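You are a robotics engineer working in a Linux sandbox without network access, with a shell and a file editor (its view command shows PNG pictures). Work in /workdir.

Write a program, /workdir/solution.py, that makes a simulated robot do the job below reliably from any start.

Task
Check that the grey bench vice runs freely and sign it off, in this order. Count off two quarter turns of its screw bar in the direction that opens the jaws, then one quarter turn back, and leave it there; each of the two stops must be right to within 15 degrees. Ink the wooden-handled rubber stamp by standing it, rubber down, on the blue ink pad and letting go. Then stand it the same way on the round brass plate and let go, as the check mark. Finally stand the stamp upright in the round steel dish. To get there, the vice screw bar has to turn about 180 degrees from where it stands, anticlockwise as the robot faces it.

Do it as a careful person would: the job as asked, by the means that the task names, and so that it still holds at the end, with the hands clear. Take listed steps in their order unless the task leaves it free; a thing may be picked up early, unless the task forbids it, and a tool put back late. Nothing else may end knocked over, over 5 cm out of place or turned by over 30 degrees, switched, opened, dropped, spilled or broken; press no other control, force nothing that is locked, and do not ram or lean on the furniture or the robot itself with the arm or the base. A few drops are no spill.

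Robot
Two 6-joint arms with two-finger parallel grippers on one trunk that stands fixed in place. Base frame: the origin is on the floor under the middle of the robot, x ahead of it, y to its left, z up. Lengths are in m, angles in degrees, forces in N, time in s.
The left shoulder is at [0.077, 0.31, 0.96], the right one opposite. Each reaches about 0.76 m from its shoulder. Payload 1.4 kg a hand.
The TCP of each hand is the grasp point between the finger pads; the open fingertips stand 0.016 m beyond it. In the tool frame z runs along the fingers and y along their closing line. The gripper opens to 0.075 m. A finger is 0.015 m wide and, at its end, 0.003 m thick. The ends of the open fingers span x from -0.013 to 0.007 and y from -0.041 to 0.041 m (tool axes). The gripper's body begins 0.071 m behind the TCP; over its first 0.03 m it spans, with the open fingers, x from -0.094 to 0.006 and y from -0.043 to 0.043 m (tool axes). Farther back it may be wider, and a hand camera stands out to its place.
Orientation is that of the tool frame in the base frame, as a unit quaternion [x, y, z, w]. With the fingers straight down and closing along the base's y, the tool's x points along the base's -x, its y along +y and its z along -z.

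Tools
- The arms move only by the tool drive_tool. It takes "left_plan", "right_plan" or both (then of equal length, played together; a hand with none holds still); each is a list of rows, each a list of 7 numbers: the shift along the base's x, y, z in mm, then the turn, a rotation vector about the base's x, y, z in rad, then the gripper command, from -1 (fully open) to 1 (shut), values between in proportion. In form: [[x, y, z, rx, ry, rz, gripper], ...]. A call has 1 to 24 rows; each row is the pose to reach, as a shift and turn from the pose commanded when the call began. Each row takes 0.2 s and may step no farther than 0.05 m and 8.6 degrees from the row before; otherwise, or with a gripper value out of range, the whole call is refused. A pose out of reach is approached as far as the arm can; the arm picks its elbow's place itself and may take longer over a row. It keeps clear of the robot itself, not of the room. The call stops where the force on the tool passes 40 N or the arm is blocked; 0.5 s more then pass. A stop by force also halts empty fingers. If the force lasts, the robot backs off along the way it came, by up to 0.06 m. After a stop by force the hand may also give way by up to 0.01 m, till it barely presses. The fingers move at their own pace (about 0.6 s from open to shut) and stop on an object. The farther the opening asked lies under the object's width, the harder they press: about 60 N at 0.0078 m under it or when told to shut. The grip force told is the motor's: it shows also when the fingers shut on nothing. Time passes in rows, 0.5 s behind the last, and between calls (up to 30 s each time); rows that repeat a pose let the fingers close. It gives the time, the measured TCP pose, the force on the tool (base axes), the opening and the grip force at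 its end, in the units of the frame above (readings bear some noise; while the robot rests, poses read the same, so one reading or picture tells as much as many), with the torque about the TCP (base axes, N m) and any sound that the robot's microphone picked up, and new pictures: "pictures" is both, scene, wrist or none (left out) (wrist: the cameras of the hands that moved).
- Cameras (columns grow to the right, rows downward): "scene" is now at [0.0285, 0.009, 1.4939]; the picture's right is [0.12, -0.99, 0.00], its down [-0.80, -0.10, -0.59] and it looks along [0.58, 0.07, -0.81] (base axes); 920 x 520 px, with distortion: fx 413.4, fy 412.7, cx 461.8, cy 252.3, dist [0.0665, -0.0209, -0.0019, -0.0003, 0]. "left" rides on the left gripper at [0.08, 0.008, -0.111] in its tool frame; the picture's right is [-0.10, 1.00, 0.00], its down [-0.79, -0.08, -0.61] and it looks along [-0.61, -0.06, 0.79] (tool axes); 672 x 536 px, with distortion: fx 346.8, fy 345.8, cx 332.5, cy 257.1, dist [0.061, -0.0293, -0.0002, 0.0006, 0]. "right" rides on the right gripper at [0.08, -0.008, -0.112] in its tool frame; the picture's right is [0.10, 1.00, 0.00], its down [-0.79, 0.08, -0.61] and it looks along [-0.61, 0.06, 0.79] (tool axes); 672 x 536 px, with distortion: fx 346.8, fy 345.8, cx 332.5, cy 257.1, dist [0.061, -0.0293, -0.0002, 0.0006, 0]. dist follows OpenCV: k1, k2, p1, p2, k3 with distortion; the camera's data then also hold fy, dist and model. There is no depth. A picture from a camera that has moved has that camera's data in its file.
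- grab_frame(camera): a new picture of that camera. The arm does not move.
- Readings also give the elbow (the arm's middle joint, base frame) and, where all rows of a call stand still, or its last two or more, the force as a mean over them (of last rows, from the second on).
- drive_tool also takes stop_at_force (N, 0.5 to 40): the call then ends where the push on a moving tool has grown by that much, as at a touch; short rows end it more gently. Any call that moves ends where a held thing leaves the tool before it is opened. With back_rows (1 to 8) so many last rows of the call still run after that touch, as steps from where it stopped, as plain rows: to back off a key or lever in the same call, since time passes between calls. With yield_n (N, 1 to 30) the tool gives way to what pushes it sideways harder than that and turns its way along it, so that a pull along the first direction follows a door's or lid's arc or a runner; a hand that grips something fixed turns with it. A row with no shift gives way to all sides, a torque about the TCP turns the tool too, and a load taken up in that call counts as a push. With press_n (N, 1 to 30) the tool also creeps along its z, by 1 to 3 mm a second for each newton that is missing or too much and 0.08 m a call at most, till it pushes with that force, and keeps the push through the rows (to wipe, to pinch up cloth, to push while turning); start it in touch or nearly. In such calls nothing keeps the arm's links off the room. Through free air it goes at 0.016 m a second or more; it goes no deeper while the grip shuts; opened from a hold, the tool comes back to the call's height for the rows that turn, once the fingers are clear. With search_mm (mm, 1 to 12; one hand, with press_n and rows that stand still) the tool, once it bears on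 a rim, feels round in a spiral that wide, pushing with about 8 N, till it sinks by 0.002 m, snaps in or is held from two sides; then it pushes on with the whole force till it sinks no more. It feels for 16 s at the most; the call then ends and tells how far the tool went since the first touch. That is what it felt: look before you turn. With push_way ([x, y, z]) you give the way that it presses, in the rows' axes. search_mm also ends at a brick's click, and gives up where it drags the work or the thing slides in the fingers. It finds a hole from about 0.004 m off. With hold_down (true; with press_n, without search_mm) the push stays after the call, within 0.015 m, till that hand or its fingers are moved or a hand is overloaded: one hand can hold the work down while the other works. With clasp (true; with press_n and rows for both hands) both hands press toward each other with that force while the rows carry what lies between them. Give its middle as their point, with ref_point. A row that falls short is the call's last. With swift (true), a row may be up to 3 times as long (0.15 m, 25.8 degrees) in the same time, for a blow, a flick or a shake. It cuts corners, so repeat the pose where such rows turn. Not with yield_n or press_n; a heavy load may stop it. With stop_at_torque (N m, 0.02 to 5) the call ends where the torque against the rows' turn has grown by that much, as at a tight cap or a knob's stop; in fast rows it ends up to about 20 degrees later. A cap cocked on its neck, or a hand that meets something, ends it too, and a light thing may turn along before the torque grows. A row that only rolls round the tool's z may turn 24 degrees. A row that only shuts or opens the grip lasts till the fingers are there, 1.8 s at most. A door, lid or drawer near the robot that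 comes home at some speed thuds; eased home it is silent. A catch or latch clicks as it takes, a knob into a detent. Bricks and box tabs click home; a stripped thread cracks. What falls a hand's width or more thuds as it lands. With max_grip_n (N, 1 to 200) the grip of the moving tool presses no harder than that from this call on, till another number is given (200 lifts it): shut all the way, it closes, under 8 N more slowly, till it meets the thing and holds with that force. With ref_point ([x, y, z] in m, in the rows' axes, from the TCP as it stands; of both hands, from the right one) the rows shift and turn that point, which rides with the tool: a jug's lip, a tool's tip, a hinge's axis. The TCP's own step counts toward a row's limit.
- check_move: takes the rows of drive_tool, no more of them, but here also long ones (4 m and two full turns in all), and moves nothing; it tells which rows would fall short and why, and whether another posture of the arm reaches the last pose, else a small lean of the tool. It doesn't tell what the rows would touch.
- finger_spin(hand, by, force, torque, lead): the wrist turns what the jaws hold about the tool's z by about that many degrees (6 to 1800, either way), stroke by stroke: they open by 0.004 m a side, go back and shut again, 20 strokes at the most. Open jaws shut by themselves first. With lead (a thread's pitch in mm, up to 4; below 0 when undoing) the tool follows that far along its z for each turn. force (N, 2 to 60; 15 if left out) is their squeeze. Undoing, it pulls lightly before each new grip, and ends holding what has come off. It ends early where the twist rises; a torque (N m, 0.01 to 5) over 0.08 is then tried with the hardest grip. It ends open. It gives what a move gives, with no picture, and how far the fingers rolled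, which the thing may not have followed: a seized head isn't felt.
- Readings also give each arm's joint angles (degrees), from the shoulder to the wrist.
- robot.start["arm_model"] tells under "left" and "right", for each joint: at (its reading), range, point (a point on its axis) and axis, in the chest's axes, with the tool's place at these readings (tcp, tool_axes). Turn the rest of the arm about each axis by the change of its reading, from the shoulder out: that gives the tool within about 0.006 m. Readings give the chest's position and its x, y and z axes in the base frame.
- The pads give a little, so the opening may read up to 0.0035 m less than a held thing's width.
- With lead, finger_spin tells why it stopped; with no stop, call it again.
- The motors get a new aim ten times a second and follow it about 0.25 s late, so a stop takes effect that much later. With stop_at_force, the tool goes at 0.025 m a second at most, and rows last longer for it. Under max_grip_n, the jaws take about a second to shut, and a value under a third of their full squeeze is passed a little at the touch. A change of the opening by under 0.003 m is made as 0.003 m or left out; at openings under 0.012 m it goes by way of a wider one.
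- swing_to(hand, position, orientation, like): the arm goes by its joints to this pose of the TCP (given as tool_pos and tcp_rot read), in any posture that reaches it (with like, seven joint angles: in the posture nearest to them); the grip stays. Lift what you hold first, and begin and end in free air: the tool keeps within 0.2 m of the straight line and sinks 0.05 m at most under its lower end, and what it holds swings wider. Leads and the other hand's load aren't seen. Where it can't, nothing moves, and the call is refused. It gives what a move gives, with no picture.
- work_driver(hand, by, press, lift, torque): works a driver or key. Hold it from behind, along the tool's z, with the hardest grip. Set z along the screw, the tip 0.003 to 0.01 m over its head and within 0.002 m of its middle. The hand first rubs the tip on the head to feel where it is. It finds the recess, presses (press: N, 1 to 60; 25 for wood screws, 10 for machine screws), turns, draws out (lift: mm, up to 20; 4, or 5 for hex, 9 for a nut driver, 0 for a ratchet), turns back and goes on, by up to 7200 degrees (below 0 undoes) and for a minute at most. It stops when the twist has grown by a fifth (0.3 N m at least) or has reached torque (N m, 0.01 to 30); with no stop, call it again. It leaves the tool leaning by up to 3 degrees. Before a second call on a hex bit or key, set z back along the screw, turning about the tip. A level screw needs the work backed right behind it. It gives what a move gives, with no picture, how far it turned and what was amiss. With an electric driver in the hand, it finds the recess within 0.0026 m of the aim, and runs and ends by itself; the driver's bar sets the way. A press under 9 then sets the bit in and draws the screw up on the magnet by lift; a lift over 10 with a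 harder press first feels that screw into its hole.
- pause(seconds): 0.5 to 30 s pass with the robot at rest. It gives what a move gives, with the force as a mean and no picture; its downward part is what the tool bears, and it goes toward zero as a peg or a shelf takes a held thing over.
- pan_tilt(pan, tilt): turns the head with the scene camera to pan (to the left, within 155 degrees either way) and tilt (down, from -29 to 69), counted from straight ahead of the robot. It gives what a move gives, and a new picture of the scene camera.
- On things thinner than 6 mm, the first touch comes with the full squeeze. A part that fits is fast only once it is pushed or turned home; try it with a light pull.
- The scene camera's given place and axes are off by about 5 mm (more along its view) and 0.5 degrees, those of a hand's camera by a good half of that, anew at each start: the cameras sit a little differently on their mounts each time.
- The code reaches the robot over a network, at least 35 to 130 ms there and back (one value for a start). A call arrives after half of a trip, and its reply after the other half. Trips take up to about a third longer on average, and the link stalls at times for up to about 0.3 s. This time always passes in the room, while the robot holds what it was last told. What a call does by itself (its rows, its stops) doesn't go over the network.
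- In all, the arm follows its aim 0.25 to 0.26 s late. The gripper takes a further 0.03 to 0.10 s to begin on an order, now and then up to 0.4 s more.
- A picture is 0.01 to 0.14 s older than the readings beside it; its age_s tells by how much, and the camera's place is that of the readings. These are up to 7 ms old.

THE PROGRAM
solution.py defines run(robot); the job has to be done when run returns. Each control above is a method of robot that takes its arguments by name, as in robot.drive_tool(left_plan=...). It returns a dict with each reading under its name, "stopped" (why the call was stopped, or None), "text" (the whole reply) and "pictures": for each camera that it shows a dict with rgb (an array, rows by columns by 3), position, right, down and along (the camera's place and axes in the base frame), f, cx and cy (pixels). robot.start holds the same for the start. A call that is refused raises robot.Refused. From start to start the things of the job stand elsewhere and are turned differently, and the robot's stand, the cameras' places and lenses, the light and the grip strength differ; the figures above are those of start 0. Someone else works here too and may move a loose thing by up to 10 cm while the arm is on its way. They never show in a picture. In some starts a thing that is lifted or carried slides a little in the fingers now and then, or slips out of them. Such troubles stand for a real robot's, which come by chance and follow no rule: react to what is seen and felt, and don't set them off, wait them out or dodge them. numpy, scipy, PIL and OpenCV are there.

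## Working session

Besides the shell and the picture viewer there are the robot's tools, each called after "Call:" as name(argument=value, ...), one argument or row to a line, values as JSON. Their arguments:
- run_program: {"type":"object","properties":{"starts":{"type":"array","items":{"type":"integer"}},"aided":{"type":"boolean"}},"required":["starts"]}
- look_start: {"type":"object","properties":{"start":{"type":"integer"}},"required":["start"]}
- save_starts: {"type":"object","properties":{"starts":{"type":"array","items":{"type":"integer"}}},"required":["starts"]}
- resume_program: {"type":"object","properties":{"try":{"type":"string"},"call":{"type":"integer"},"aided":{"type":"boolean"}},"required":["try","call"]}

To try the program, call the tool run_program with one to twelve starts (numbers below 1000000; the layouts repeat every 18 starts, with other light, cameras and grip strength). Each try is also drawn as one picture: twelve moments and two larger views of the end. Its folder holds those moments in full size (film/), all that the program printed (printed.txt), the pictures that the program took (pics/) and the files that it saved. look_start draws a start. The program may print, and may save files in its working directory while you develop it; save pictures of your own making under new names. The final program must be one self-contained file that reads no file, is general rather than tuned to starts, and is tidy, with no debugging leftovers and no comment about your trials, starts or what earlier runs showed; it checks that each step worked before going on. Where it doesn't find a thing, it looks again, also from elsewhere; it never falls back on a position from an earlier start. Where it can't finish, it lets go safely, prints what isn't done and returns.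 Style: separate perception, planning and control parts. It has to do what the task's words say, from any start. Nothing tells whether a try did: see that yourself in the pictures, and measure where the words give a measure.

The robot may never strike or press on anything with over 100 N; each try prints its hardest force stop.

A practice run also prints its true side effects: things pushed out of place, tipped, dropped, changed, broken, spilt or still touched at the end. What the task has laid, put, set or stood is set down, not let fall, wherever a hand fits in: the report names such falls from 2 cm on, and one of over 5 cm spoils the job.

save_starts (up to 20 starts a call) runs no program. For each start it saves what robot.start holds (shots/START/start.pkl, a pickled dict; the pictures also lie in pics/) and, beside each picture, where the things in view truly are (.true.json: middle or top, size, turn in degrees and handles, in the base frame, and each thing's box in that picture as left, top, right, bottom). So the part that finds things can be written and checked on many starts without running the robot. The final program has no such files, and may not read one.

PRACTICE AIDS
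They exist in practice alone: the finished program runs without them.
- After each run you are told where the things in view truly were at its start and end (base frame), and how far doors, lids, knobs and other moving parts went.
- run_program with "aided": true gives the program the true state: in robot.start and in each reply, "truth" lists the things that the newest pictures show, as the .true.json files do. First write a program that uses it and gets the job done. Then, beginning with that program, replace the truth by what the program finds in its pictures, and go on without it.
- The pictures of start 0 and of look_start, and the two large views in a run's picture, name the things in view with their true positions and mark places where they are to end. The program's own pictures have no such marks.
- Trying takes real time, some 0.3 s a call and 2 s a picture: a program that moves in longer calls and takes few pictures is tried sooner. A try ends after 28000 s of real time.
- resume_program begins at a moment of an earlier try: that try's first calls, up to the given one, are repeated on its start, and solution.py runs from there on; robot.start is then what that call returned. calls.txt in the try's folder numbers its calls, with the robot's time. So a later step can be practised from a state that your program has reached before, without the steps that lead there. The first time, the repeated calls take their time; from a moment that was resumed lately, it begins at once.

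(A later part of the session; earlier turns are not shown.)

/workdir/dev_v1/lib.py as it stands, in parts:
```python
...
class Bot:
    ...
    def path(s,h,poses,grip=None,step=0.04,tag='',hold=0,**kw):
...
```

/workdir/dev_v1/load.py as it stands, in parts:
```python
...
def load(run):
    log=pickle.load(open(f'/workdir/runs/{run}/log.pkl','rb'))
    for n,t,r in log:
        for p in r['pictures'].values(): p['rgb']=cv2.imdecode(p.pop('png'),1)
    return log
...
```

View /workdir/runs/009_start14/film.png

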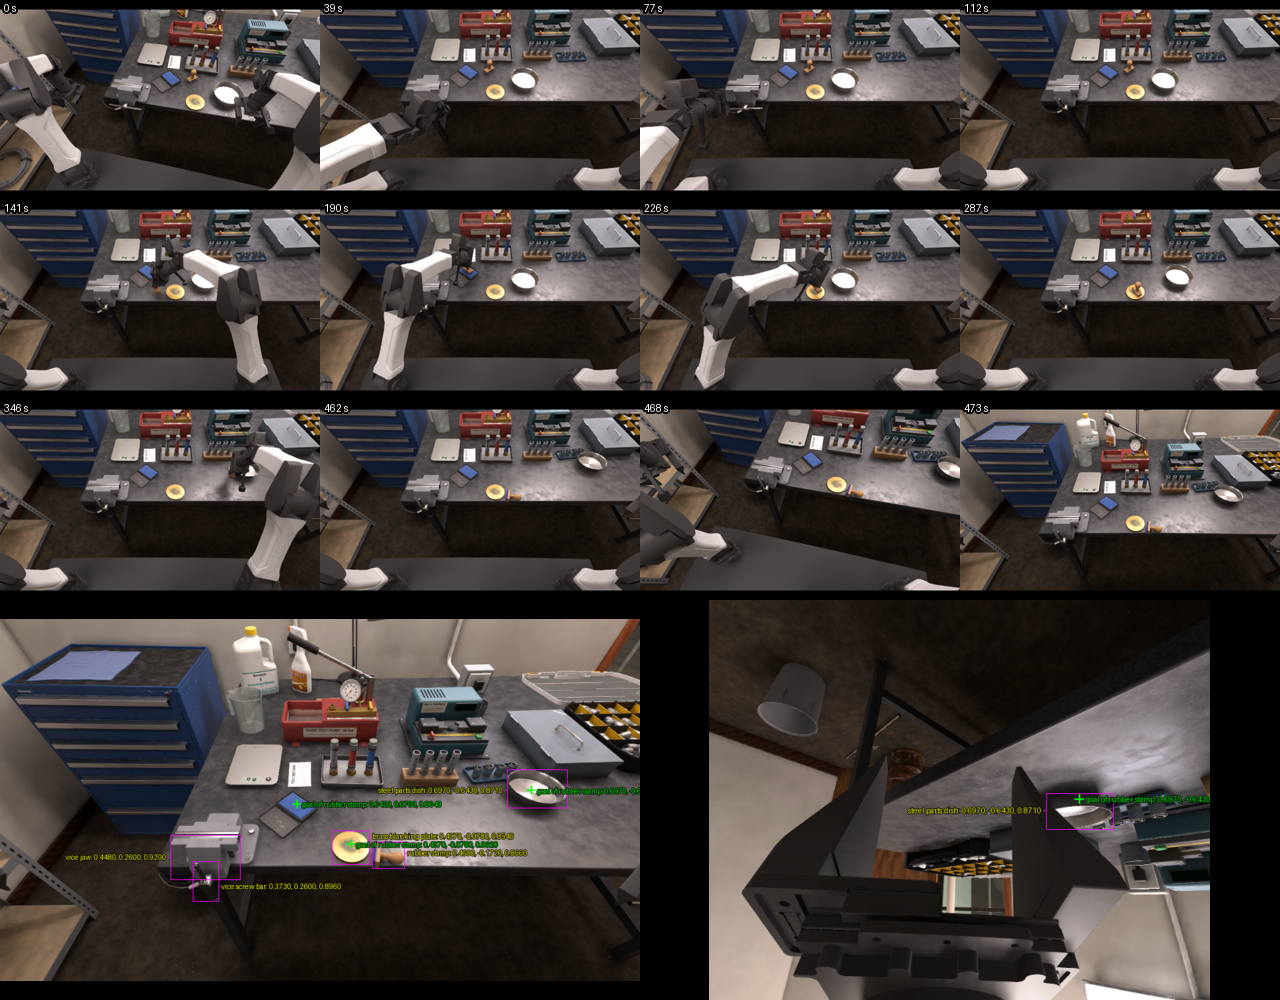

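```bash
cd /workdir && cat > dev/calls.py <<'EOF'
import sys; sys.path.insert(0,'/workdir/dev')
import pickle,numpy as np
np.set_printoptions(precision=4,suppress=True,linewidth=170)
log=pickle.load(open(f'/workdir/runs/{sys.argv[1]}/log.pkl','rb')); h=sys.argv[2]
for i in range(int(sys.argv[3]),int(sys.argv[4])+1):
    n,t,r=log[i]; s=next((q for q in (r.get('truth') or []) if q['name']=='rubber stamp'),None)
    print(i,r.get('time_s'),t[-28:],r[h+'_tool_pos'],'aim',r.get('aim'),'F',r[h+'_contact_force'],'g',r[h+'_finger_gap'],r[h+'_joint angles'] if len(sys.argv)>5 else '',[l[-120:] for l in r['text'].split('\n') if 'reach' in l or 'stopped' in l])
EOF
python3 dev/calls.py 009_start14 right 128 139 j;python3 dev/calls.py 009_start14 right 47 67 j;  python3 dev/calls.py 009_start17 left 14 18 j
```

```text
128 253.1 nd_stamp.carry_stamp.pick_up [0.4466, -0.1002, 0.9367] aim None F [-7.0, -3.5, -2.8] g 0.075 [28.3, 19.1, 0.0, 94.2, 37.2, 94.4, 6.8] []
129 253.8 pick_up.seen.look [0.4466, -0.1002, 0.9368] aim None F [-3.8, -1.9, -0.9] g 0.075 [28.3, 19.1, 0.0, 94.3, 37.2, 94.4, 6.8] []
130 256.2 nd_stamp.carry_stamp.pick_up [0.4897, -0.0882, 0.8865] aim None F [-1.7, -0.3, -0.1] g 0.075 [27.0, 31.2, 0.0, 88.3, 31.2, 93.8, 6.2] []
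131 257.0 pick_up.seen.look [0.4897, -0.0882, 0.8865] aim None F [-3.7, -0.9, 0.4] g 0.075 [27.0, 31.2, 0.0, 88.3, 31.2, 93.8, 6.2] []
132 259.5 ry_stamp.pick_up.set_fingers [0.4909, -0.088, 0.887] aim None F [-2.2, -0.8, -1.0] g 0.0292 [26.9, 31.3, 0.0, 88.1, 31.2, 93.5, 5.9] []
133 260.4 set_down.bring.reach [0.4817, -0.0944, 0.9057] aim None F [6.4, 4.3, -0.3] g 0.0292 [26.7, 28.3, 0.0, 88.1, 34.6, 93.5, 5.8] []
134 262.8 set_down.bring.reach [0.5315, -0.2455, 0.9115] aim None F [-6.7, 1.2, -1.5] g 0.0292 [5.3, 29.0, 0.0, 85.8, 36.0, 84.6, -7.1] []
135 263.6 set_down.sight.look [0.5316, -0.2456, 0.9115] aim None F [-5.7, 1.2, -0.3] g 0.0292 [5.3, 29.0, 0.0, 85.8, 36.0, 84.6, -7.1] []
136 266.6 set_down.bring.reach [0.518, -0.2484, 0.9018] aim None F [7.3, 0.9, 0.0] g 0.0292 [5.4, 27.4, 0.0, 90.1, 34.4, 85.2, -7.1] []
137 268.9 set_down.bring.reach [0.4755, -0.0876, 0.9126] aim None F [-2.3, -0.1, 0.3] g 0.0292 [27.4, 26.8, 0.0, 89.0, 34.6, 91.9, 3.2] []
138 269.7 set_down.sight.look [0.4755, -0.0874, 0.9126] aim None F [-3.4, -1.9, -1.0] g 0.0292 [27.5, 26.8, 0.0, 89.0, 34.6, 91.9, 3.2] []
139 271.3 set_down.bring.reach [0.4782, -0.0868, 0.887] aim None F [2.9, 2.7, 5.2] g 0.0292 [27.4, 28.3, 0.0, 93.1, 28.2, 91.9, 3.2] []
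47 125.0 pick_up.seen.look [0.6678, -0.0495, 0.9204] aim None F [-3.7, -1.8, 0.8] g 0.075 [23.9, 54.7, 0.0, 53.2, 17.4, 97.4, 5.2] []
48 126.7 carry_stamp.pick_up.settle [0.6677, -0.0494, 0.9076] aim None F [-7.7, -2.8, -1.2] g 0.075 [23.9, 55.9, 0.0, 53.2, 17.1, 97.4, 5.2] []
49 127.5 carry_stamp.pick_up.settle [0.6721, -0.0463, 0.9168] aim None F [-9.7, -4.2, -1.1] g 0.075 [24.0, 56.5, 0.0, 50.7, 18.0, 97.4, 5.2] []
50 128.2 carry_stamp.pick_up.settle [0.6694, -0.0474, 0.9087] aim None F [6.6, 3.4, 1.2] g 0.075 [24.0, 56.5, 0.0, 52.0, 17.5, 97.4, 5.2] []
51 129.0 carry_stamp.pick_up.settle [0.6682, -0.0485, 0.9076] aim None F [-5.4, -2.2, -1.9] g 0.075 [24.0, 56.5, 0.0, 51.9, 18.1, 97.4, 5.2] []
52 130.8 ry_stamp.pick_up.set_fingers [0.668, -0.048, 0.9081] aim None F [-1.6, 0.2, -0.6] g 0.0281 [24.0, 56.5, 0.0, 51.8, 18.3, 97.4, 5.2] []
53 131.7 set_down.bring.reach [0.6633, -0.0497, 0.9145] aim None F [-1.9, -0.7, -3.4] g 0.0281 [24.1, 56.3, 0.0, 49.7, 22.2, 97.4, 5.2] []
54 133.0 bring.reach.settle [0.6695, -0.0468, 0.9639] aim None F [-1.7, -1.4, -0.4] g 0.0281 [24.1, 56.9, 0.0, 38.9, 29.8, 97.3, 5.1] []
55 134.3 bring.reach.settle [0.6662, -0.0495, 0.9159] aim None F [9.9, 4.1, 0.8] g 0.0281 [24.0, 57.4, 0.0, 47.2, 23.7, 97.4, 5.1] []
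56 135.5 bring.reach.settle [0.6707, -0.0474, 0.9564] aim None F [-5.4, -2.8, -1.2] g 0.0281 [24.0, 56.8, 0.0, 40.9, 27.9, 97.3, 5.1] []
57 136.7 bring.reach.settle [0.6664, -0.0496, 0.9184] aim None F [9.0, 3.8, 0.8] g 0.0281 [24.0, 57.2, 0.0, 47.1, 23.7, 97.3, 5.1] []
58 141.2 set_down.bring.reach [0.4945, 0.037, 0.937] aim None F [0.3, -0.3, 0.5] g 0.0281 [28.0, 40.6, 0.0, 70.0, 33.8, 46.0, -44.9] []
59 142.0 set_down.sight.look [0.4945, 0.037, 0.9368] aim None F [-2.0, -1.2, -1.1] g 0.0281 [28.0, 40.6, 0.0, 70.0, 33.8, 46.0, -44.9] []
60 144.0 set_down.bring.reach [0.4906, 0.036, 0.9105] aim None F [1.0, -0.4, 1.2] g 0.0281 [28.1, 40.8, 0.0, 75.8, 27.8, 46.0, -44.8] []
61 144.7 bring.reach.settle [0.4906, 0.0393, 0.9057] aim None F [-7.5, -3.7, 0.0] g 0.0281 [28.4, 41.5, 0.0, 75.8, 27.1, 46.0, -44.8] []
62 145.5 set_down.sight.look [0.4906, 0.0394, 0.9059] aim None F [-6.1, -2.6, 0.2] g 0.0281 [28.4, 41.5, 0.0, 75.8, 27.1, 46.0, -44.8] []
63 147.4 set_down.touch_down.settle [0.4969, 0.0445, 0.9047] aim None F [-0.2, -0.5, 3.8] g 0.0281 [28.5, 42.4, 0.0, 75.4, 24.8, 45.5, -44.8] []
64 148.6 set_down.touch_down.settle [0.496, 0.0484, 0.9052] aim None F [4.5, 1.6, 6.7] g 0.0281 [28.5, 41.4, 0.0, 78.8, 19.6, 44.0, -44.4] []
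65 150.1 _down.touch_down.set_fingers [0.4955, 0.0477, 0.9066] aim None F [-3.0, -0.9, -1.2] g 0.075 [28.4, 41.2, 0.0, 78.8, 19.8, 43.7, -44.3] ["hed as far as the arm can: row 1 (row 1: the arm can't take that pose from this posture; short by 0.0 m and 5.0 degrees)"]
66 151.2 d_stamp.carry_stamp.withdraw [0.4841, -0.0008, 0.8925] aim None F [8.2, 3.9, -1.6] g 0.075 [23.8, 36.1, 0.0, 89.6, 18.5, 41.4, -49.8] []
67 152.6 d_stamp.carry_stamp.withdraw [0.4836, -0.035, 1.0159] aim None F [1.5, 0.7, -2.9] g 0.075 [16.9, 25.6, 0.0, 83.8, 29.7, 28.5, -48.6] []
14 46.0 turn_to.stroke.lead [0.3126, 0.2856, 0.9037] aim None F [-4.0, 2.1, 4.1] g 0.0125 [-29.4, -23.0, 0.0, 162.2, 4.1, 50.6, 65.0] []
15 48.0 turn_to.stroke.set_fingers [0.3126, 0.2859, 0.9037] aim None F [0.7, -0.5, -0.1] g 0.0402 [-29.4, -23.1, 0.0, 162.2, 4.2, 50.6, 65.0] []
16 49.3 work_vice.turn_to.stroke [0.2825, 0.2962, 0.9243] aim None F [2.4, -2.2, -1.7] g 0.0402 [-38.8, -31.4, 0.0, 158.9, 23.7, 45.4, 54.0] []
17 52.7 work_vice.turn_to.sight [0.2747, 0.2737, 0.959] aim None F [-0.1, 1.3, -2.8] g 0.0402 [-3.0, -45.2, 0.0, 145.4, 37.2, 80.7, 14.4] ["approached as far as the arm can: row 14 (row 14: the arm would meet the robot's body; short by 0.002 m and 4.0 degrees)"]
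18 53.6 work_vice.withdraw [0.2747, 0.2737, 0.9591] aim None F [0.0, 1.6, -2.8] g 0.0402 [-3.0, -45.2, 0.0, 145.4, 37.2, 80.7, 14.4] [", approached as far as the arm can: row 1 (row 1: the arm would meet the robot's body; short by 0.017 m and 0.0 degrees)"]
```

```bash
cd /workdir && ls && wc -l dev/*.py && cat dev/a_head.py dev/c_plan.py
```

```text
build.sh
crop.py
dev
dev_v1
pics
runs
shots
solution.py
start0
summ.py
   122 dev/a_head.py
   360 dev/b_see.py
   275 dev/c_plan.py
    37 dev/calib.py
     7 dev/calls.py
    17 dev/cam.py
   240 dev/d_arm.py
    15 dev/data.py
    22 dev/e1.py
    25 dev/e2.py
    22 dev/e3.py
    57 dev/e4.py
    75 dev/e_job.py
    20 dev/env.py
    49 dev/kin.py
    43 dev/lib.py
    16 dev/load.py
    15 dev/look.py
   507 dev/old_aided_solution.py
    61 dev/rec.py
    12 dev/sheet.py
    16 dev/show.py
    16 dev/t1.py
    15 dev/t10.py
    10 dev/t11.py
    12 dev/t12.py
    25 dev/t13.py
    13 dev/t14.py
    51 dev/t15.py
    19 dev/t16.py
    13 dev/t17.py
    11 dev/t18.py
    14 dev/t19.py
    18 dev/t2.py
    12 dev/t20.py
    15 dev/t21.py
    18 dev/t22.py
     9 dev/t23.py
    17 dev/t24.py
    28 dev/t25.py
    11 dev/t26.py
    15 dev/t27.py
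    30 dev/t28.py
    18 dev/t29.py
    20 dev/t3.py
    14 dev/t4.py
    39 dev/t5.py
    15 dev/t6.py
     9 dev/t7.py
    27 dev/t8.py
     9 dev/t9.py
  2536 total
"""Check the bench vice and sign it off with the rubber stamp.

The vice's screw bar is pinched at one end and cranked half a turn anticlockwise and a
quarter turn back. The stamp is then stood on the ink pad, on the brass plate and in the
steel dish. The head camera finds the things; the hand cameras guide every grasp and
every setting down. Lengths are in metres and angles in degrees, in the base frame.
"""
from dataclasses import dataclass, field, replace

import cv2
import numpy as np
from scipy.spatial import cKDTree
from scipy.spatial.transform import Rotation

# ======================================================================================
# The things of the job
# ======================================================================================

BENCH_Z = 0.85
WORK_AREA = ((0.28, 0.86), (-0.62, 0.42))        # x and y limits of the search

HUB_Z = BENCH_Z + 0.046                          # axis of the vice screw
BAR_BALL = 0.076                                 # from the hub to the middle of an end ball
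BENCH_CORNER = (0.065, 0.10)                     # the bench's front left corner, from the hub

KNOB_Z = 0.062                                   # from the stamp's rubber to its knob's middle
STAMP_RADIUS = 0.035                             # of the circle round its block

PAD_RADIUS, PAD_Z = 0.125, BENCH_Z + 0.014       # the radius takes in the open lid
PLATE_RADIUS, PLATE_Z = 0.050, BENCH_Z + 0.009
DISH_RADIUS, DISH_RIM_Z, DISH_FLOOR_Z = 0.074, BENCH_Z + 0.042, BENCH_Z + 0.014

UP = np.array([0.0, 0.0, 1.0])


class Trouble(Exception):
    """A step did not work; the message says which."""


# ======================================================================================
# Geometry
# ======================================================================================

def unit(v):
    v = np.asarray(v, float)
    return v / np.maximum(np.linalg.norm(v, axis=-1, keepdims=True), 1e-12)


def turn(vector):
    """Rotation matrix of a rotation vector in radians."""
    return Rotation.from_rotvec(vector).as_matrix()


def turn_of(matrix):
    return Rotation.from_matrix(matrix).as_rotvec()


def about(axis, degrees):
    return turn(np.radians(degrees)[..., None] * np.asarray(axis, float))


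def wrap(degrees, period=360.0):
    return (degrees + period / 2) % period - period / 2


def tool_axes(heading, tilt):
    """Fingers tilted from straight down toward a heading, their closing line level."""
    return about(UP, heading) @ about([0, -1, 0], tilt) @ np.diag([-1.0, 1.0, -1.0])


@dataclass(frozen=True)
class Pose:
    """A place p and axes R (as columns). Either may be a stack of several."""
    p: np.ndarray
    R: np.ndarray = field(default_factory=lambda: np.eye(3))

    def __matmul__(self, other):
        return Pose(self.p + self.R @ other.p, self.R @ other.R)

    def inverse(self):
        return Pose(-self.R.T @ self.p, self.R.T)

    def carry(self, points):
        """Points of this frame, in the frame that it stands in."""
        return self.p + np.asarray(points, float) @ self.R.T

    def shifted(self, by):
        return Pose(self.p + by, self.R)

    def backed(self, distance):
        return Pose(self.p - distance * self.R[..., 2], self.R)

    def toward(self, other, share):
        return Pose(self.p + share * (other.p - self.p),
                    turn(share * turn_of(other.R @ self.R.T)) @ self.R)

    @property
    def yaw(self):
        return float(np.degrees(np.arctan2(self.R[1, 0] - self.R[0, 1], self.R[0, 0] + self.R[1, 1])))

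    @property
    def lean(self):
        return float(np.degrees(np.arccos(np.clip(self.R[2, 2], -1, 1))))


def standing(x, y, z, yaw=0.0):
    return Pose(np.array([x, y, z], float), about(UP, yaw))


@dataclass
class Layout:
    """Where the things are. Pad, plate and dish are given by the surface to stand on."""
    vice: Pose = None
    bar: float = None                # the screw bar's angle, anticlockwise from level
    stamp: Pose = None
    pad: Pose = None
    plate: Pose = None
    dish: Pose = None
    bare: np.ndarray = None          # spots of the bench with room for the stamp
    clutter: cKDTree = None          # x and y of whatever else is on the bench


# ======================================================================================
# Planning
# ======================================================================================

class Kinematics:
    """Closed-form model of one arm: a swivel, three parallel hinges and a two-axis wrist."""

    def __init__(self, start, hand):
        model, joints = start["arm_model"][hand], [0, 1, 3, 4, 5, 6]
        chest = np.array(start["chest position"])
        self.at = np.array(model["at"])[joints]
        self.limits = np.array(model["range"])[joints]
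        self.points = np.array(model["point"])[joints] + chest
        self.axes = unit(np.array(model["axis"])[joints])
        self.tool = Pose(np.array(model["tcp"]) + chest, np.array(model["tool_axes"]).T)
        swivel, shoulder, elbow, hinge, bend, roll = self.points
        wrist = bend + self.axes[4] * ((roll - bend) @ self.axes[4])
        forearm = hinge - elbow
        self.mirror = np.sign(self.axes[0, 2])
        self.base = np.array([swivel[0], swivel[1], shoulder[2]])
        self.setback = np.linalg.norm((shoulder - swivel)[:2])
        self.links = [np.linalg.norm(v) for v in (elbow - shoulder, forearm, wrist - hinge)]
        self.wrist = self.tool.R.T @ (wrist - self.tool.p)
        self.kink = self.at[1] + self.at[2] - np.degrees(np.arctan2(np.hypot(*forearm[:2]), forearm[2]))

    def forward(self, angles):
        moved = Pose(np.zeros(3))
        for point, axis, change in zip(self.points, self.axes, angles - self.at):
            spin = about(axis, change)
            moved = moved @ Pose(point - spin @ point, spin)
        return moved @ self.tool

    def inverse(self, pose):
        """Joint angles, and by how far the arm is short of full stretch."""
        upper, fore, last = self.links
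        wrist = pose.p + pose.R @ self.wrist - self.base
        out = unit(wrist * [1, 1, 0])
        across = np.cross(UP, out)
        side = np.sum(pose.R[..., 2] * across, -1)
        link = unit(pose.R[..., 2] - side[..., None] * across)
        hinge = wrist - last * link
        ahead, height = np.sum(hinge * out, -1) - self.setback, hinge[..., 2]
        span = np.hypot(ahead, height)
        bend = np.arccos(np.clip((span ** 2 - upper ** 2 - fore ** 2) / (2 * upper * fore), -1, 1))
        q2 = np.degrees(np.arctan2(ahead, height) - np.arctan2(fore * np.sin(bend), upper + fore * np.cos(bend)))
        q3 = np.degrees(bend) + self.kink
        q4 = wrap(np.degrees(np.arctan2(np.sum(link * out, -1), link[..., 2])) - q2 - q3)
        pivot = np.cross(across, link)
        q1, q5, q6 = self.mirror * np.degrees([
            np.arctan2(out[..., 1], out[..., 0]), -np.arcsin(np.clip(side, -1, 1)),
            np.arctan2(-np.sum(pose.R[..., 1] * pivot, -1), np.sum(pose.R[..., 0] * pivot, -1))])
        return np.stack([q1, q2, q3, q4, 90 + q5, q6], -1), upper + fore - span

    def room(self, pose):
        """Least room to a joint's limit in degrees; 2 mm of reach count as one degree."""
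        angles, slack = self.inverse(pose)
        limits = np.minimum(angles - self.limits[:, 0], self.limits[:, 1] - angles).min(-1)
        return np.minimum(limits, slack / 0.002)

    def heading_to(self, point):
        return float(np.degrees(np.arctan2(point[1] - self.base[1], point[0] - self.base[0])))

    def sweep(self, start, goal):
        """Poses on the way from one pose to another by evenly turning joints."""
        first, last = self.inverse(start)[0], self.inverse(goal)[0]
        count = int(np.ceil(np.abs(last - first).max() / 5)) + 1
        return [self.forward(first + (last - first) * k / count) for k in range(1, count)] + [goal]


# The open hand as balls in the tool frame: x, y, z, radius.
HAND_BALLS = np.array([
    [0.000, 0.038, 0.008, 0.008], [0.000, -0.038, 0.008, 0.008],
    [-0.012, 0.046, -0.030, 0.020], [-0.012, -0.046, -0.030, 0.020],
    [-0.022, 0.052, -0.060, 0.028], [-0.022, -0.052, -0.060, 0.028],
    [-0.044, 0.000, -0.100, 0.055], [-0.044, 0.000, -0.166, 0.045],
    [0.040, 0.000, -0.120, 0.015], [0.088, 0.000, -0.121, 0.024]])

KNOB_IN_HAND = np.array([-0.007, 0.0, -0.009])
BALL_IN_HAND = np.array([-0.004, 0.0, 0.003])
STANDOFF = 0.07                  # a grasp begins and ends this far back along the fingers
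TRAVEL_Z = 1.06                  # height at which an empty hand passes over everything
TILTS = np.arange(20.0, 61.0, 5.0)
HEADINGS = np.arange(-120.0, 121.0, 5.0)
PAD_SKEW = 10.0                  # the stamp may stand this much askew on the pad
SLOPES = (-8.0, 190.0)           # the pinched end of the bar stays between these angles


def gaps_to_things(points, layout):
    """Distance from each point to the nearest of the pad, the plate, the dish and the vice."""
    gaps = []
    for thing, inner, outer, top in ((layout.pad, 0.0, PAD_RADIUS, PAD_Z + 0.002),
                                     (layout.plate, 0.0, PLATE_RADIUS, PLATE_Z),
                                     (layout.dish, DISH_RADIUS - 0.008, DISH_RADIUS, DISH_RIM_Z)):
        if thing is not None:
            radius = np.linalg.norm(points[..., :2] - thing.p[:2], axis=-1)
            gaps.append(np.hypot(np.maximum(0, np.maximum(inner - radius, radius - outer)),
                                 np.maximum(0, points[..., 2] - top)))
    local = (points - layout.vice.p) @ layout.vice.R
    for middle, half in (([0.085, 0, 0], [0.10, 0.040, 0.085]), ([0.075, 0, 0], [0.03, 0.078, 0.078])):
        gaps.append(np.linalg.norm(np.maximum(np.abs(local - middle) - half, 0), axis=-1))
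    return np.min(gaps, 0)


def hand_balls(pose):
    return pose.p[..., None, :] + np.einsum("...ij,kj->...ki", pose.R, HAND_BALLS[:, :3])


def clearance(pose, layout):
    """Least distance between the open hand and the bench or the known things on it."""
    balls = hand_balls(pose)
    return (np.minimum(balls[..., 2] - BENCH_Z, gaps_to_things(balls, layout)) - HAND_BALLS[:, 3]).min(-1)


def overhang(pose, layout):
    """How far the fingers come into the space over the clutter, whose height isn't known."""
    distances = layout.clutter.query(hand_balls(pose)[..., :6, :2])[0]
    return np.maximum(HAND_BALLS[:6, 3] + 0.005 - distances, 0).max(-1)


def park_pose(arm):
    heading = -50.0 * arm.mirror
    place = arm.base * [1, 1, 0] + about(UP, heading) @ [0.30, 0, TRAVEL_Z]
    return Pose(place, tool_axes(heading, 30.0))


def overhead(pose):
    """The pose at travelling height from which the hand comes down to a given one."""
    lifted = pose.backed(STANDOFF + 0.02)
    rise = np.maximum(TRAVEL_Z - lifted.p[..., 2], 0)
    return Pose(lifted.p + rise[..., None] * UP, turn(-0.2 * pose.R[..., 1]) @ pose.R)


def knob_grasp(knob, axes):
    """Tool pose that takes the stamp's knob at a given point."""
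    return Pose(knob - axes @ KNOB_IN_HAND, axes)


def grasp_costs(arm, foot, layout):
    """Cost of holding a standing stamp at each tilt and heading; infinite where it can't be."""
    tilt, heading = (values.ravel() for values in np.meshgrid(TILTS, HEADINGS, indexing="ij"))
    grasp = knob_grasp(foot + KNOB_Z * UP, tool_axes(heading, tilt))
    poses = [grasp, grasp.shifted(0.065 * UP), grasp.backed(STANDOFF), overhead(grasp)]
    room = np.min([arm.room(pose) for pose in poses], 0)
    clear = np.min([clearance(pose, layout) for pose in poses], 0)
    aside = np.abs(heading - arm.heading_to(foot))
    cost = (0.15 * np.maximum(0, 18 - room) + 100 * np.maximum(0, 0.03 - clear) + 100 * overhang(grasp, layout)
            + ((tilt - 32) / 22) ** 2 + (aside / 60) ** 2)
    return np.where((room > 6) & (clear > 0.010) & (aside < 80), cost, np.inf).reshape(len(TILTS), -1)


def carry_height(layout, start, goal):
    """Height of the stamp's rubber at which it passes over all that lies between two points."""
    way, height = np.linspace(start, goal, 20), PAD_Z + 0.028
    for thing, middle, radius, top in ((layout.dish, [0, 0, 0], DISH_RADIUS, DISH_RIM_Z),
                                       (layout.vice, [0.08, 0, 0], 0.085, HUB_Z + 0.078)):
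        if thing is not None and np.linalg.norm((way - thing.carry(middle))[:, :2], axis=1).min() < radius + STAMP_RADIUS + 0.01:
            height = max(height, top + 0.034)
    return height


@dataclass
class Transfer:
    """One carry of the stamp: the hand, the tool's axes at the grasp, and where to."""
    hand: str
    axes: np.ndarray
    goal: Pose
    final: bool


def transfer_costs(start, end):
    """For two sets of grasp costs: the cheapest carry for each change of the stamp's yaw.

    Changes go in steps of HEADINGS, modulo the half turn that leaves the stamp the same.
    Gives the costs and the (hand, tilt, first heading, last heading) that they belong to.
    """
    steps = int(round(180 / (HEADINGS[1] - HEADINGS[0])))
    first, last = np.meshgrid(np.arange(len(HEADINGS)), np.arange(len(HEADINGS)), indexing="ij")
    change = (last - first) % steps
    costs, ways = np.full(steps, np.inf), [None] * steps
    for hand in start:
        both = start[hand][:, :, None] + end[hand][:, None, :]
        best, tilt = both.min(0) + np.abs(HEADINGS[last] - HEADINGS[first]) / 200, both.argmin(0)
        for i, j in zip(*np.nonzero(np.isfinite(best))):
            if best[i, j] < costs[change[i, j]]:
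                costs[change[i, j]] = best[i, j]
                ways[change[i, j]] = (hand, TILTS[tilt[i, j]], HEADINGS[i], HEADINGS[j])
    return costs, ways


def plan_transfer(arms, layout, target, aligned):
    """The next carry that brings the stamp to a target (in line with it, if aligned).

    Where no single grasp serves at both ends, the stamp goes by way of a bare spot of the
    bench, at which it is taken anew, once or twice, by either hand.
    """
    stamp, step, regrasp = layout.stamp, HEADINGS[1] - HEADINGS[0], 4.0

    def costs_at(foot):
        return {hand: grasp_costs(arm, foot, layout) for hand, arm in arms.items()}

    def transfer(way, foot, final):
        hand, tilt, first, last = way
        return Transfer(hand, tool_axes(first, tilt), standing(*foot, stamp.yaw + last - first), final)

    def effort(start, goal):
        return 10 * np.linalg.norm(goal - start) + 100 * (carry_height(layout, start, goal) - PAD_Z)

    def chained(carry, onward):
        """Cost to the end from each yaw, by one carry and what follows it."""
        return np.array([np.min(carry + np.roll(onward, -k)) for k in range(len(carry))])

    here, there = costs_at(stamp.p), costs_at(target.p)
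    direct, ways = transfer_costs(here, there)
    skew = np.abs(wrap(stamp.yaw + step * np.arange(len(direct)) - target.yaw, 180)) * aligned
    ending = np.where(skew <= PAD_SKEW, (skew / 6) ** 2, np.inf)
    best = np.argmin(direct + ending)
    least, choice = (direct + ending)[best], None
    if np.isfinite(least):
        choice = transfer(ways[best], target.p, True)
    if least < regrasp:
        return choice
    for spot in [*layout.bare, stamp.p]:
        between = costs_at(spot)
        first, ways = transfer_costs(here, between)
        onward = chained(transfer_costs(between, there)[0], ending)
        onward = np.minimum(onward, regrasp + chained(transfer_costs(between, between)[0], onward))
        total = first + onward + regrasp + effort(stamp.p, spot) + effort(spot, target.p) - effort(stamp.p, target.p)
        if total.min() < least:
            least, choice = total.min(), transfer(ways[np.argmin(total)], spot, False)
    if choice is None:
        raise Trouble("no hand can take the stamp there")
    return choice


def stands_on(stamp, surface, aligned):
    """Whether the stamp stands well within a surface (and in line with it, if aligned)."""
    local = surface.inverse() @ stamp
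    if aligned:
        return abs(local.p[0]) < 0.018 and abs(local.p[1]) < 0.012 and abs(wrap(local.yaw, 180)) < 2.5 * PAD_SKEW
    return np.linalg.norm(local.p) < 0.022


def ball_at(slope):
    return BAR_BALL * np.array([0, -np.cos(np.radians(slope)), np.sin(np.radians(slope))])


def bar_grasp(vice, slope, fingers):
    """Tool pose that pinches the end of the screw bar that stands at a slope."""
    closing = unit(np.cross(vice.R @ ball_at(slope), fingers))
    axes = np.column_stack([np.cross(closing, fingers), closing, fingers])
    return Pose(vice.carry(ball_at(slope)) - axes @ BALL_IN_HAND, axes)


def bar_lookout(arm, vice, slope):
    """Tool pose close over one end of the bar, from which the hand's camera faces the vice."""
    place = vice.carry([-0.045, 0, 0.075] + ball_at(slope) * [0, 0.7, 0.15])
    return Pose(place, tool_axes((vice.yaw + arm.heading_to(place)) / 2, 45.0))


def plan_crank(arms, vice):
    """The hand and the direction of its fingers, as square to the bar as the joints allow."""
    best, choice = -np.inf, None
    for hand, arm in arms.items():
        for _, tilt, aside in grid([0], np.arange(36.0, 53.0, 4.0), np.arange(-25.0, 26.0, 5.0)):
            fingers = tool_axes(vice.yaw + aside, tilt)[:, 2]
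            poses = [bar_grasp(vice, slope, fingers) for slope in np.linspace(*SLOPES, 12)]
            room = min(min(arm.room(pose), arm.room(pose.backed(0.04))) for pose in poses)
            merit = min(room, 10) + 0.3 * tilt - 0.1 * abs(aside)
            if room > 2 and merit > best:
                best, choice = merit, (hand, fingers)
    if choice is None:
        raise Trouble("the screw bar is out of reach")
    return choice
```

```bash
cd /workdir && cat dev/d_arm.py dev/e_job.py
```

```text
# ======================================================================================
# Control
# ======================================================================================

FULL_GAP = 0.075
FULL_GRIP = 200
ATTEMPTS = 7
HEAD_POSES = ((0, 56), (-15, 52), (12, 60), (-30, 60), (0, 45))          # pan and tilt


class Arm:
    """One arm. Keeps track of the commanded pose, which drive_tool's rows start from."""

    def __init__(self, robot, hand):
        self.robot, self.hand = robot, hand
        self.model = Kinematics(robot.start, hand)
        self.reply = robot.start
        self.aim = self.pose
        self.opening = FULL_GAP

    @property
    def pose(self):
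        return Pose(np.array(self.reply[self.hand + "_tool_pos"]),
                    Rotation.from_quat(self.reply[self.hand + "_tcp_rot"]).as_matrix())

    @property
    def gap(self):
        return self.reply[self.hand + "_finger_gap"]

    def follow(self, poses, step=0.04, hold=0, **options):
        """Go through the poses in straight lines, in steps of a given length."""
        way = [self.aim]
        for pose in poses:
            begin = way[-1]
            count = int(np.ceil(max(np.linalg.norm(pose.p - begin.p) / step,
                                    np.linalg.norm(turn_of(pose.R @ begin.R.T)) / (3.3 * step), 1e-6)))
            way += [begin.toward(pose, k / count) for k in range(1, count + 1)]
        way = way[1:] + way[-1:] * hold
        for first in range(0, len(way), 24):
            part = way[first:first + 24]
            rows = [[*(1000 * (pose.p - self.aim.p)).tolist(), *turn_of(pose.R @ self.aim.R.T).tolist(),
                     1 - 2 * self.opening / FULL_GAP] for pose in part]
            self.reply = self.robot.drive_tool(**{self.hand + "_plan": rows}, **options)
            if self.reply["stopped"] or "out of reach" in self.reply["text"]:
                self.aim = self.pose
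                raise Trouble(self.reply["stopped"] or f"a pose is out of the {self.hand} hand's reach")
            self.aim = part[-1]

    def settle(self, place, within=0.0015, tries=4):
        """Take up the sag and the friction of the joints till the readings are at a place."""
        for _ in range(tries):
            aim = self.aim.shifted(place - self.pose.p)
            if (np.linalg.norm(place - self.pose.p) < within or np.linalg.norm(aim.p - place) > 0.03
                    or self.model.room(aim) < 1):
                break
            self.follow([aim], step=0.008)

    def reach(self, pose, step=0.02, within=0.0015, **options):
        self.follow([pose], step, **options)
        self.settle(pose.p, within)

    def travel(self, pose):
        self.follow(self.model.sweep(self.aim, pose))

    def set_fingers(self, opening, **options):
        self.opening = opening
        self.follow([self.aim], hold=3, **options)

    def look(self):
        self.follow([self.aim], pictures="wrist")
        return View(self.reply["pictures"][self.hand])

    def withdraw(self):
        """Draw the empty hand back and up, and out of the head camera's view."""
        if self.aim.p[2] < TRAVEL_Z - 0.02:
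            backed = self.aim.backed(0.05)
            self.follow([backed], step=0.02)
            self.follow([overhead(backed.backed(-0.05))])
        self.opening = FULL_GAP
        self.travel(park_pose(self.model))


class Crank:
    """Turns the screw bar by the ball at one of its ends."""
    OPENING, SQUEEZE, PUSH = 0.04, 20, 25

    def __init__(self, arm, fingers, vice, angle):
        self.arm, self.fingers, self.vice = arm, fingers, vice
        self.felt = vice             # where the arm's own readings put the vice
        self.angle = angle           # of the bar, counted on through whole turns
        self.end = 0.0               # what the slope of the end in use lacks of that angle

    def approach(self):
        self.arm.opening = self.OPENING
        self.arm.travel(overhead(bar_lookout(self.arm.model, self.vice, self.angle - self.end)))
        self.sight()

    def sight(self):
        """Measure the bar's angle, and the way to the vice, with the hand's camera."""
        lookout = bar_lookout(self.arm.model, self.vice, self.angle - self.end)
        for shift in ([0, 0, 0], [-0.01, 0.03, 0.015], [-0.01, -0.03, 0.015], [-0.02, 0, 0.04]):
            self.arm.follow([lookout.shifted(shift)], step=0.03)
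            view = self.arm.look()
            view.hide([self.arm.pose.carry(part) for part in finger_parts(self.arm.gap)])
            seen = locate_bar(view, self.vice, self.angle)
            if seen:
                (vice, self.angle), hand = seen, self.arm.pose.p
                self.felt = Pose(hand + self.vice.R @ vice.R.T @ (vice.p - hand), self.vice.R)
                return
        raise Trouble("the screw bar can't be made out")

    def turn_to(self, goal):
        way = np.sign(goal - self.angle)
        for _ in range(ATTEMPTS):
            slope = self.angle - self.end
            if not SLOPES[0] <= goal - self.end <= SLOPES[1] and SLOPES[0] <= slope - 180 * way <= SLOPES[1]:
                self.end += 180 * way
                self.sight()
            self.stroke(np.clip(goal - self.end, *SLOPES))
            self.sight()
            if -9 < way * (goal - self.angle) < 6:
                return
        raise Trouble("the screw bar doesn't come to its stop")

    def stroke(self, goal):
        """Pinch the bar's end, lead it round to a slope, let go and back off."""
        arm, start = self.arm, self.angle - self.end
        arm.follow([self.grasp(start).backed(0.04)], step=0.03)
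        try:
            arm.reach(self.grasp(start), 0.015, stop_at_force=self.PUSH)
            arm.set_fingers(0.0, max_grip_n=self.SQUEEZE)
            for slopes in np.array_split(np.linspace(start, goal, int(abs(goal - start) / 5) + 2)[1:],
                                         int(abs(goal - start) / 100) + 1):
                self.lead(slopes)
            for _ in range(2):
                lag = goal - (self.angle - self.end)
                if 1.5 < np.sign(goal - start) * lag < 12:
                    slopes = slopes[-1:] + lag
                    self.lead(slopes)
        except Trouble as trouble:
            print(f"Taking the screw bar anew: {trouble}.")
        arm.set_fingers(self.OPENING, max_grip_n=FULL_GRIP)
        arm.follow([self.grasp(self.angle - self.end).backed(0.04)], step=0.015)

    def lead(self, slopes):
        if not 0.006 < self.arm.gap < 0.016:
            raise Trouble("it isn't between the pads")
        try:
            self.arm.follow([self.grasp(slope) for slope in slopes], stop_at_force=self.PUSH)
        finally:
            ball = self.felt.inverse().carry(self.arm.pose.carry(BALL_IN_HAND))
            self.angle = self.end + 90 + np.degrees(np.arctan2(ball[1], ball[2]))

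    def grasp(self, slope):
        return bar_grasp(self.felt, slope, self.fingers)


class Carry:
    """Takes the stamp by its knob and stands it somewhere else."""

    def __init__(self, arm, layout):
        self.arm, self.layout = arm, layout
        self.origin = None           # where the stamp stood, as the hand's camera saw it
        self.held = None             # the stamp's pose in the hand

    @property
    def holding(self):
        return self.held is not None and 0.012 < self.arm.gap < 0.04

    @property
    def stamp(self):
        return self.arm.pose @ self.held

    def pick_up(self, axes):
        arm, stamp = self.arm, self.layout.stamp

        def grasp():
            return knob_grasp(stamp.carry(KNOB_Z * UP), axes)

        def seen(spread):
            pose = locate(arm.look(), STAMP, stamp, spread, 0.42)
            if pose is None:
                raise Trouble("the stamp isn't where it was")
            return pose

        arm.travel(overhead(grasp()))
        arm.follow([grasp().backed(STANDOFF)])
        stamp = seen(ROUGHLY)
        arm.follow([grasp().backed(0.045), grasp()], step=0.02)
        arm.settle(grasp().p, 0.004)
        stamp = seen(CLOSELY)
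        arm.settle(grasp().p, 0.002)
        arm.set_fingers(0.0)
        self.origin, self.held = stamp, arm.pose.inverse() @ stamp
        if not self.holding:
            raise Trouble("the fingers missed the knob")

    def bring(self, foot, spin=np.eye(3), **how):
        """Move the stamp's rubber to a point while turning the stamp."""
        self.arm.reach(Pose(foot - spin @ self.arm.pose.R @ self.held.p, spin @ self.arm.aim.R), **how)
        if not self.holding:
            raise Trouble("the stamp slipped out of the fingers")

    def set_down(self, goal, shapes=None):
        """Stand the stamp at a goal. With shapes, the goal is the middle of a surface that looks so."""
        height = carry_height(self.layout, self.stamp.p, goal.p) * UP
        self.bring(self.stamp.p * [1, 1, 0] + height, within=0.005)
        self.bring(goal.p * [1, 1, 0] + height, about(UP, wrap(goal.yaw - self.stamp.yaw)), within=0.006)
        goal, spin = self.sight(goal, shapes, ROUGHLY)
        if np.linalg.norm((goal.p - self.stamp.p)[:2]) > 0.008:
            self.bring(goal.p + (self.stamp.p[2] - goal.p[2]) * UP, spin, within=0.005)
            spin = np.eye(3)
        self.bring(goal.p + 0.012 * UP, spin, step=0.015, within=0.003)
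        goal, spin = self.sight(goal, shapes, CLOSELY)
        if not np.allclose(spin, np.eye(3)):
            self.bring(goal.p + 0.012 * UP, spin, step=0.01, within=0.003)
        self.touch_down(goal.p - (0.002 if shapes else 0.005) * UP)

    def sight(self, goal, shapes, spread):
        """Look at the stamp in the hand and at its goal. Gives the goal and the turn still needed."""
        view = self.arm.look()
        for how in (CLOSELY, LOOSELY):
            stamp = locate(view, STAMP, self.stamp, how, 0.40)
            if stamp is not None:
                self.held = self.arm.pose.inverse() @ stamp
                break
        if shapes:
            view.hide([self.stamp.carry(part) for part in STAMP_HULL])
            goal = locate(view, shapes, goal, spread, 0.5)
            if goal is None:
                raise Trouble("the place for the stamp isn't where it was")
        lean = np.cross(self.stamp.R[:, 2], goal.R[:, 2])
        return goal, turn(lean * (np.linalg.norm(lean) > np.radians(7)))

    def touch_down(self, foot):
        self.arm.settle(self.arm.pose.p + foot - self.stamp.p, tries=3)
        self.held = None
        self.arm.set_fingers(FULL_GAP)


class Job:
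    def __init__(self, robot):
        self.robot = robot
        self.arms = {hand: Arm(robot, hand) for hand in ("left", "right")}
        self.models = {hand: arm.model for hand, arm in self.arms.items()}
        self.layout = Layout()

    def survey(self, find, *needed):
        """Look with the head camera, in one direction after another, till the things are found."""
        for pan, tilt in HEAD_POSES:
            found = find(View(self.robot.pan_tilt(pan=pan, tilt=tilt)["pictures"]["scene"]))
            self.layout = replace(self.layout, **found)
            needed = [name for name in needed if name not in found]
            if not needed:
                return self.layout
        raise Trouble(f"the {needed[0]} can't be found")

    def work_vice(self):
        for arm in self.arms.values():
            arm.follow([arm.aim.shifted(0.10 * UP)])
            arm.travel(park_pose(arm.model))
        layout = self.survey(survey_vice, "vice")
        hand, fingers = plan_crank(self.models, layout.vice)
        crank = Crank(self.arms[hand], fingers, layout.vice, layout.bar)
        try:
            crank.approach()
            start = (layout.bar + crank.angle) / 2
            crank.turn_to(start + 180)
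            crank.turn_to(start + 90)
        finally:
            crank.arm.withdraw()

    def stand_stamp(self, name):
        """Stand the stamp on the pad, on the plate or in the dish, and see that it stands there."""
        placed, aligned = False, name == "pad"
        for _ in range(ATTEMPTS):
            layout = self.survey(lambda view: survey_bench(view, self.layout), "stamp", name)
            surface = getattr(layout, name)
            if placed and stands_on(layout.stamp, surface, aligned):
                return
            transfer = plan_transfer(self.models, layout, surface, aligned)
            placed = self.carry_stamp(transfer, SURFACES[name][0] if transfer.final else None) and transfer.final
        raise Trouble(f"the stamp doesn't come to stand on the {name}")

    def carry_stamp(self, transfer, shapes):
        """Carry out one transfer; true if it went through. If not, the stamp is put back."""
        carry = Carry(self.arms[transfer.hand], self.layout)
        try:
            carry.pick_up(transfer.axes)
            carry.set_down(transfer.goal, shapes)
            return True
        except Trouble as trouble:
            print(f"Looking again: {trouble}.")
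            if carry.holding:
                carry.set_down(carry.origin)
            return False
        finally:
            if carry.holding:
                carry.touch_down(carry.stamp.p * [1, 1, 0] + BENCH_Z * UP)
            carry.arm.withdraw()


def run(robot):
    job = Job(robot)
    steps = {"turning the vice's screw bar": job.work_vice,
             "inking the stamp": lambda: job.stand_stamp("pad"),
             "stamping the plate": lambda: job.stand_stamp("plate"),
             "standing the stamp in the dish": lambda: job.stand_stamp("dish")}
    for index, step in enumerate(steps.values()):
        try:
            step()
        except (Trouble, robot.Refused) as trouble:
            print(f"Stopped: {trouble}. Not done: {', '.join(list(steps)[index:])}.")
            return
    print("The vice is checked and signed off.")
```

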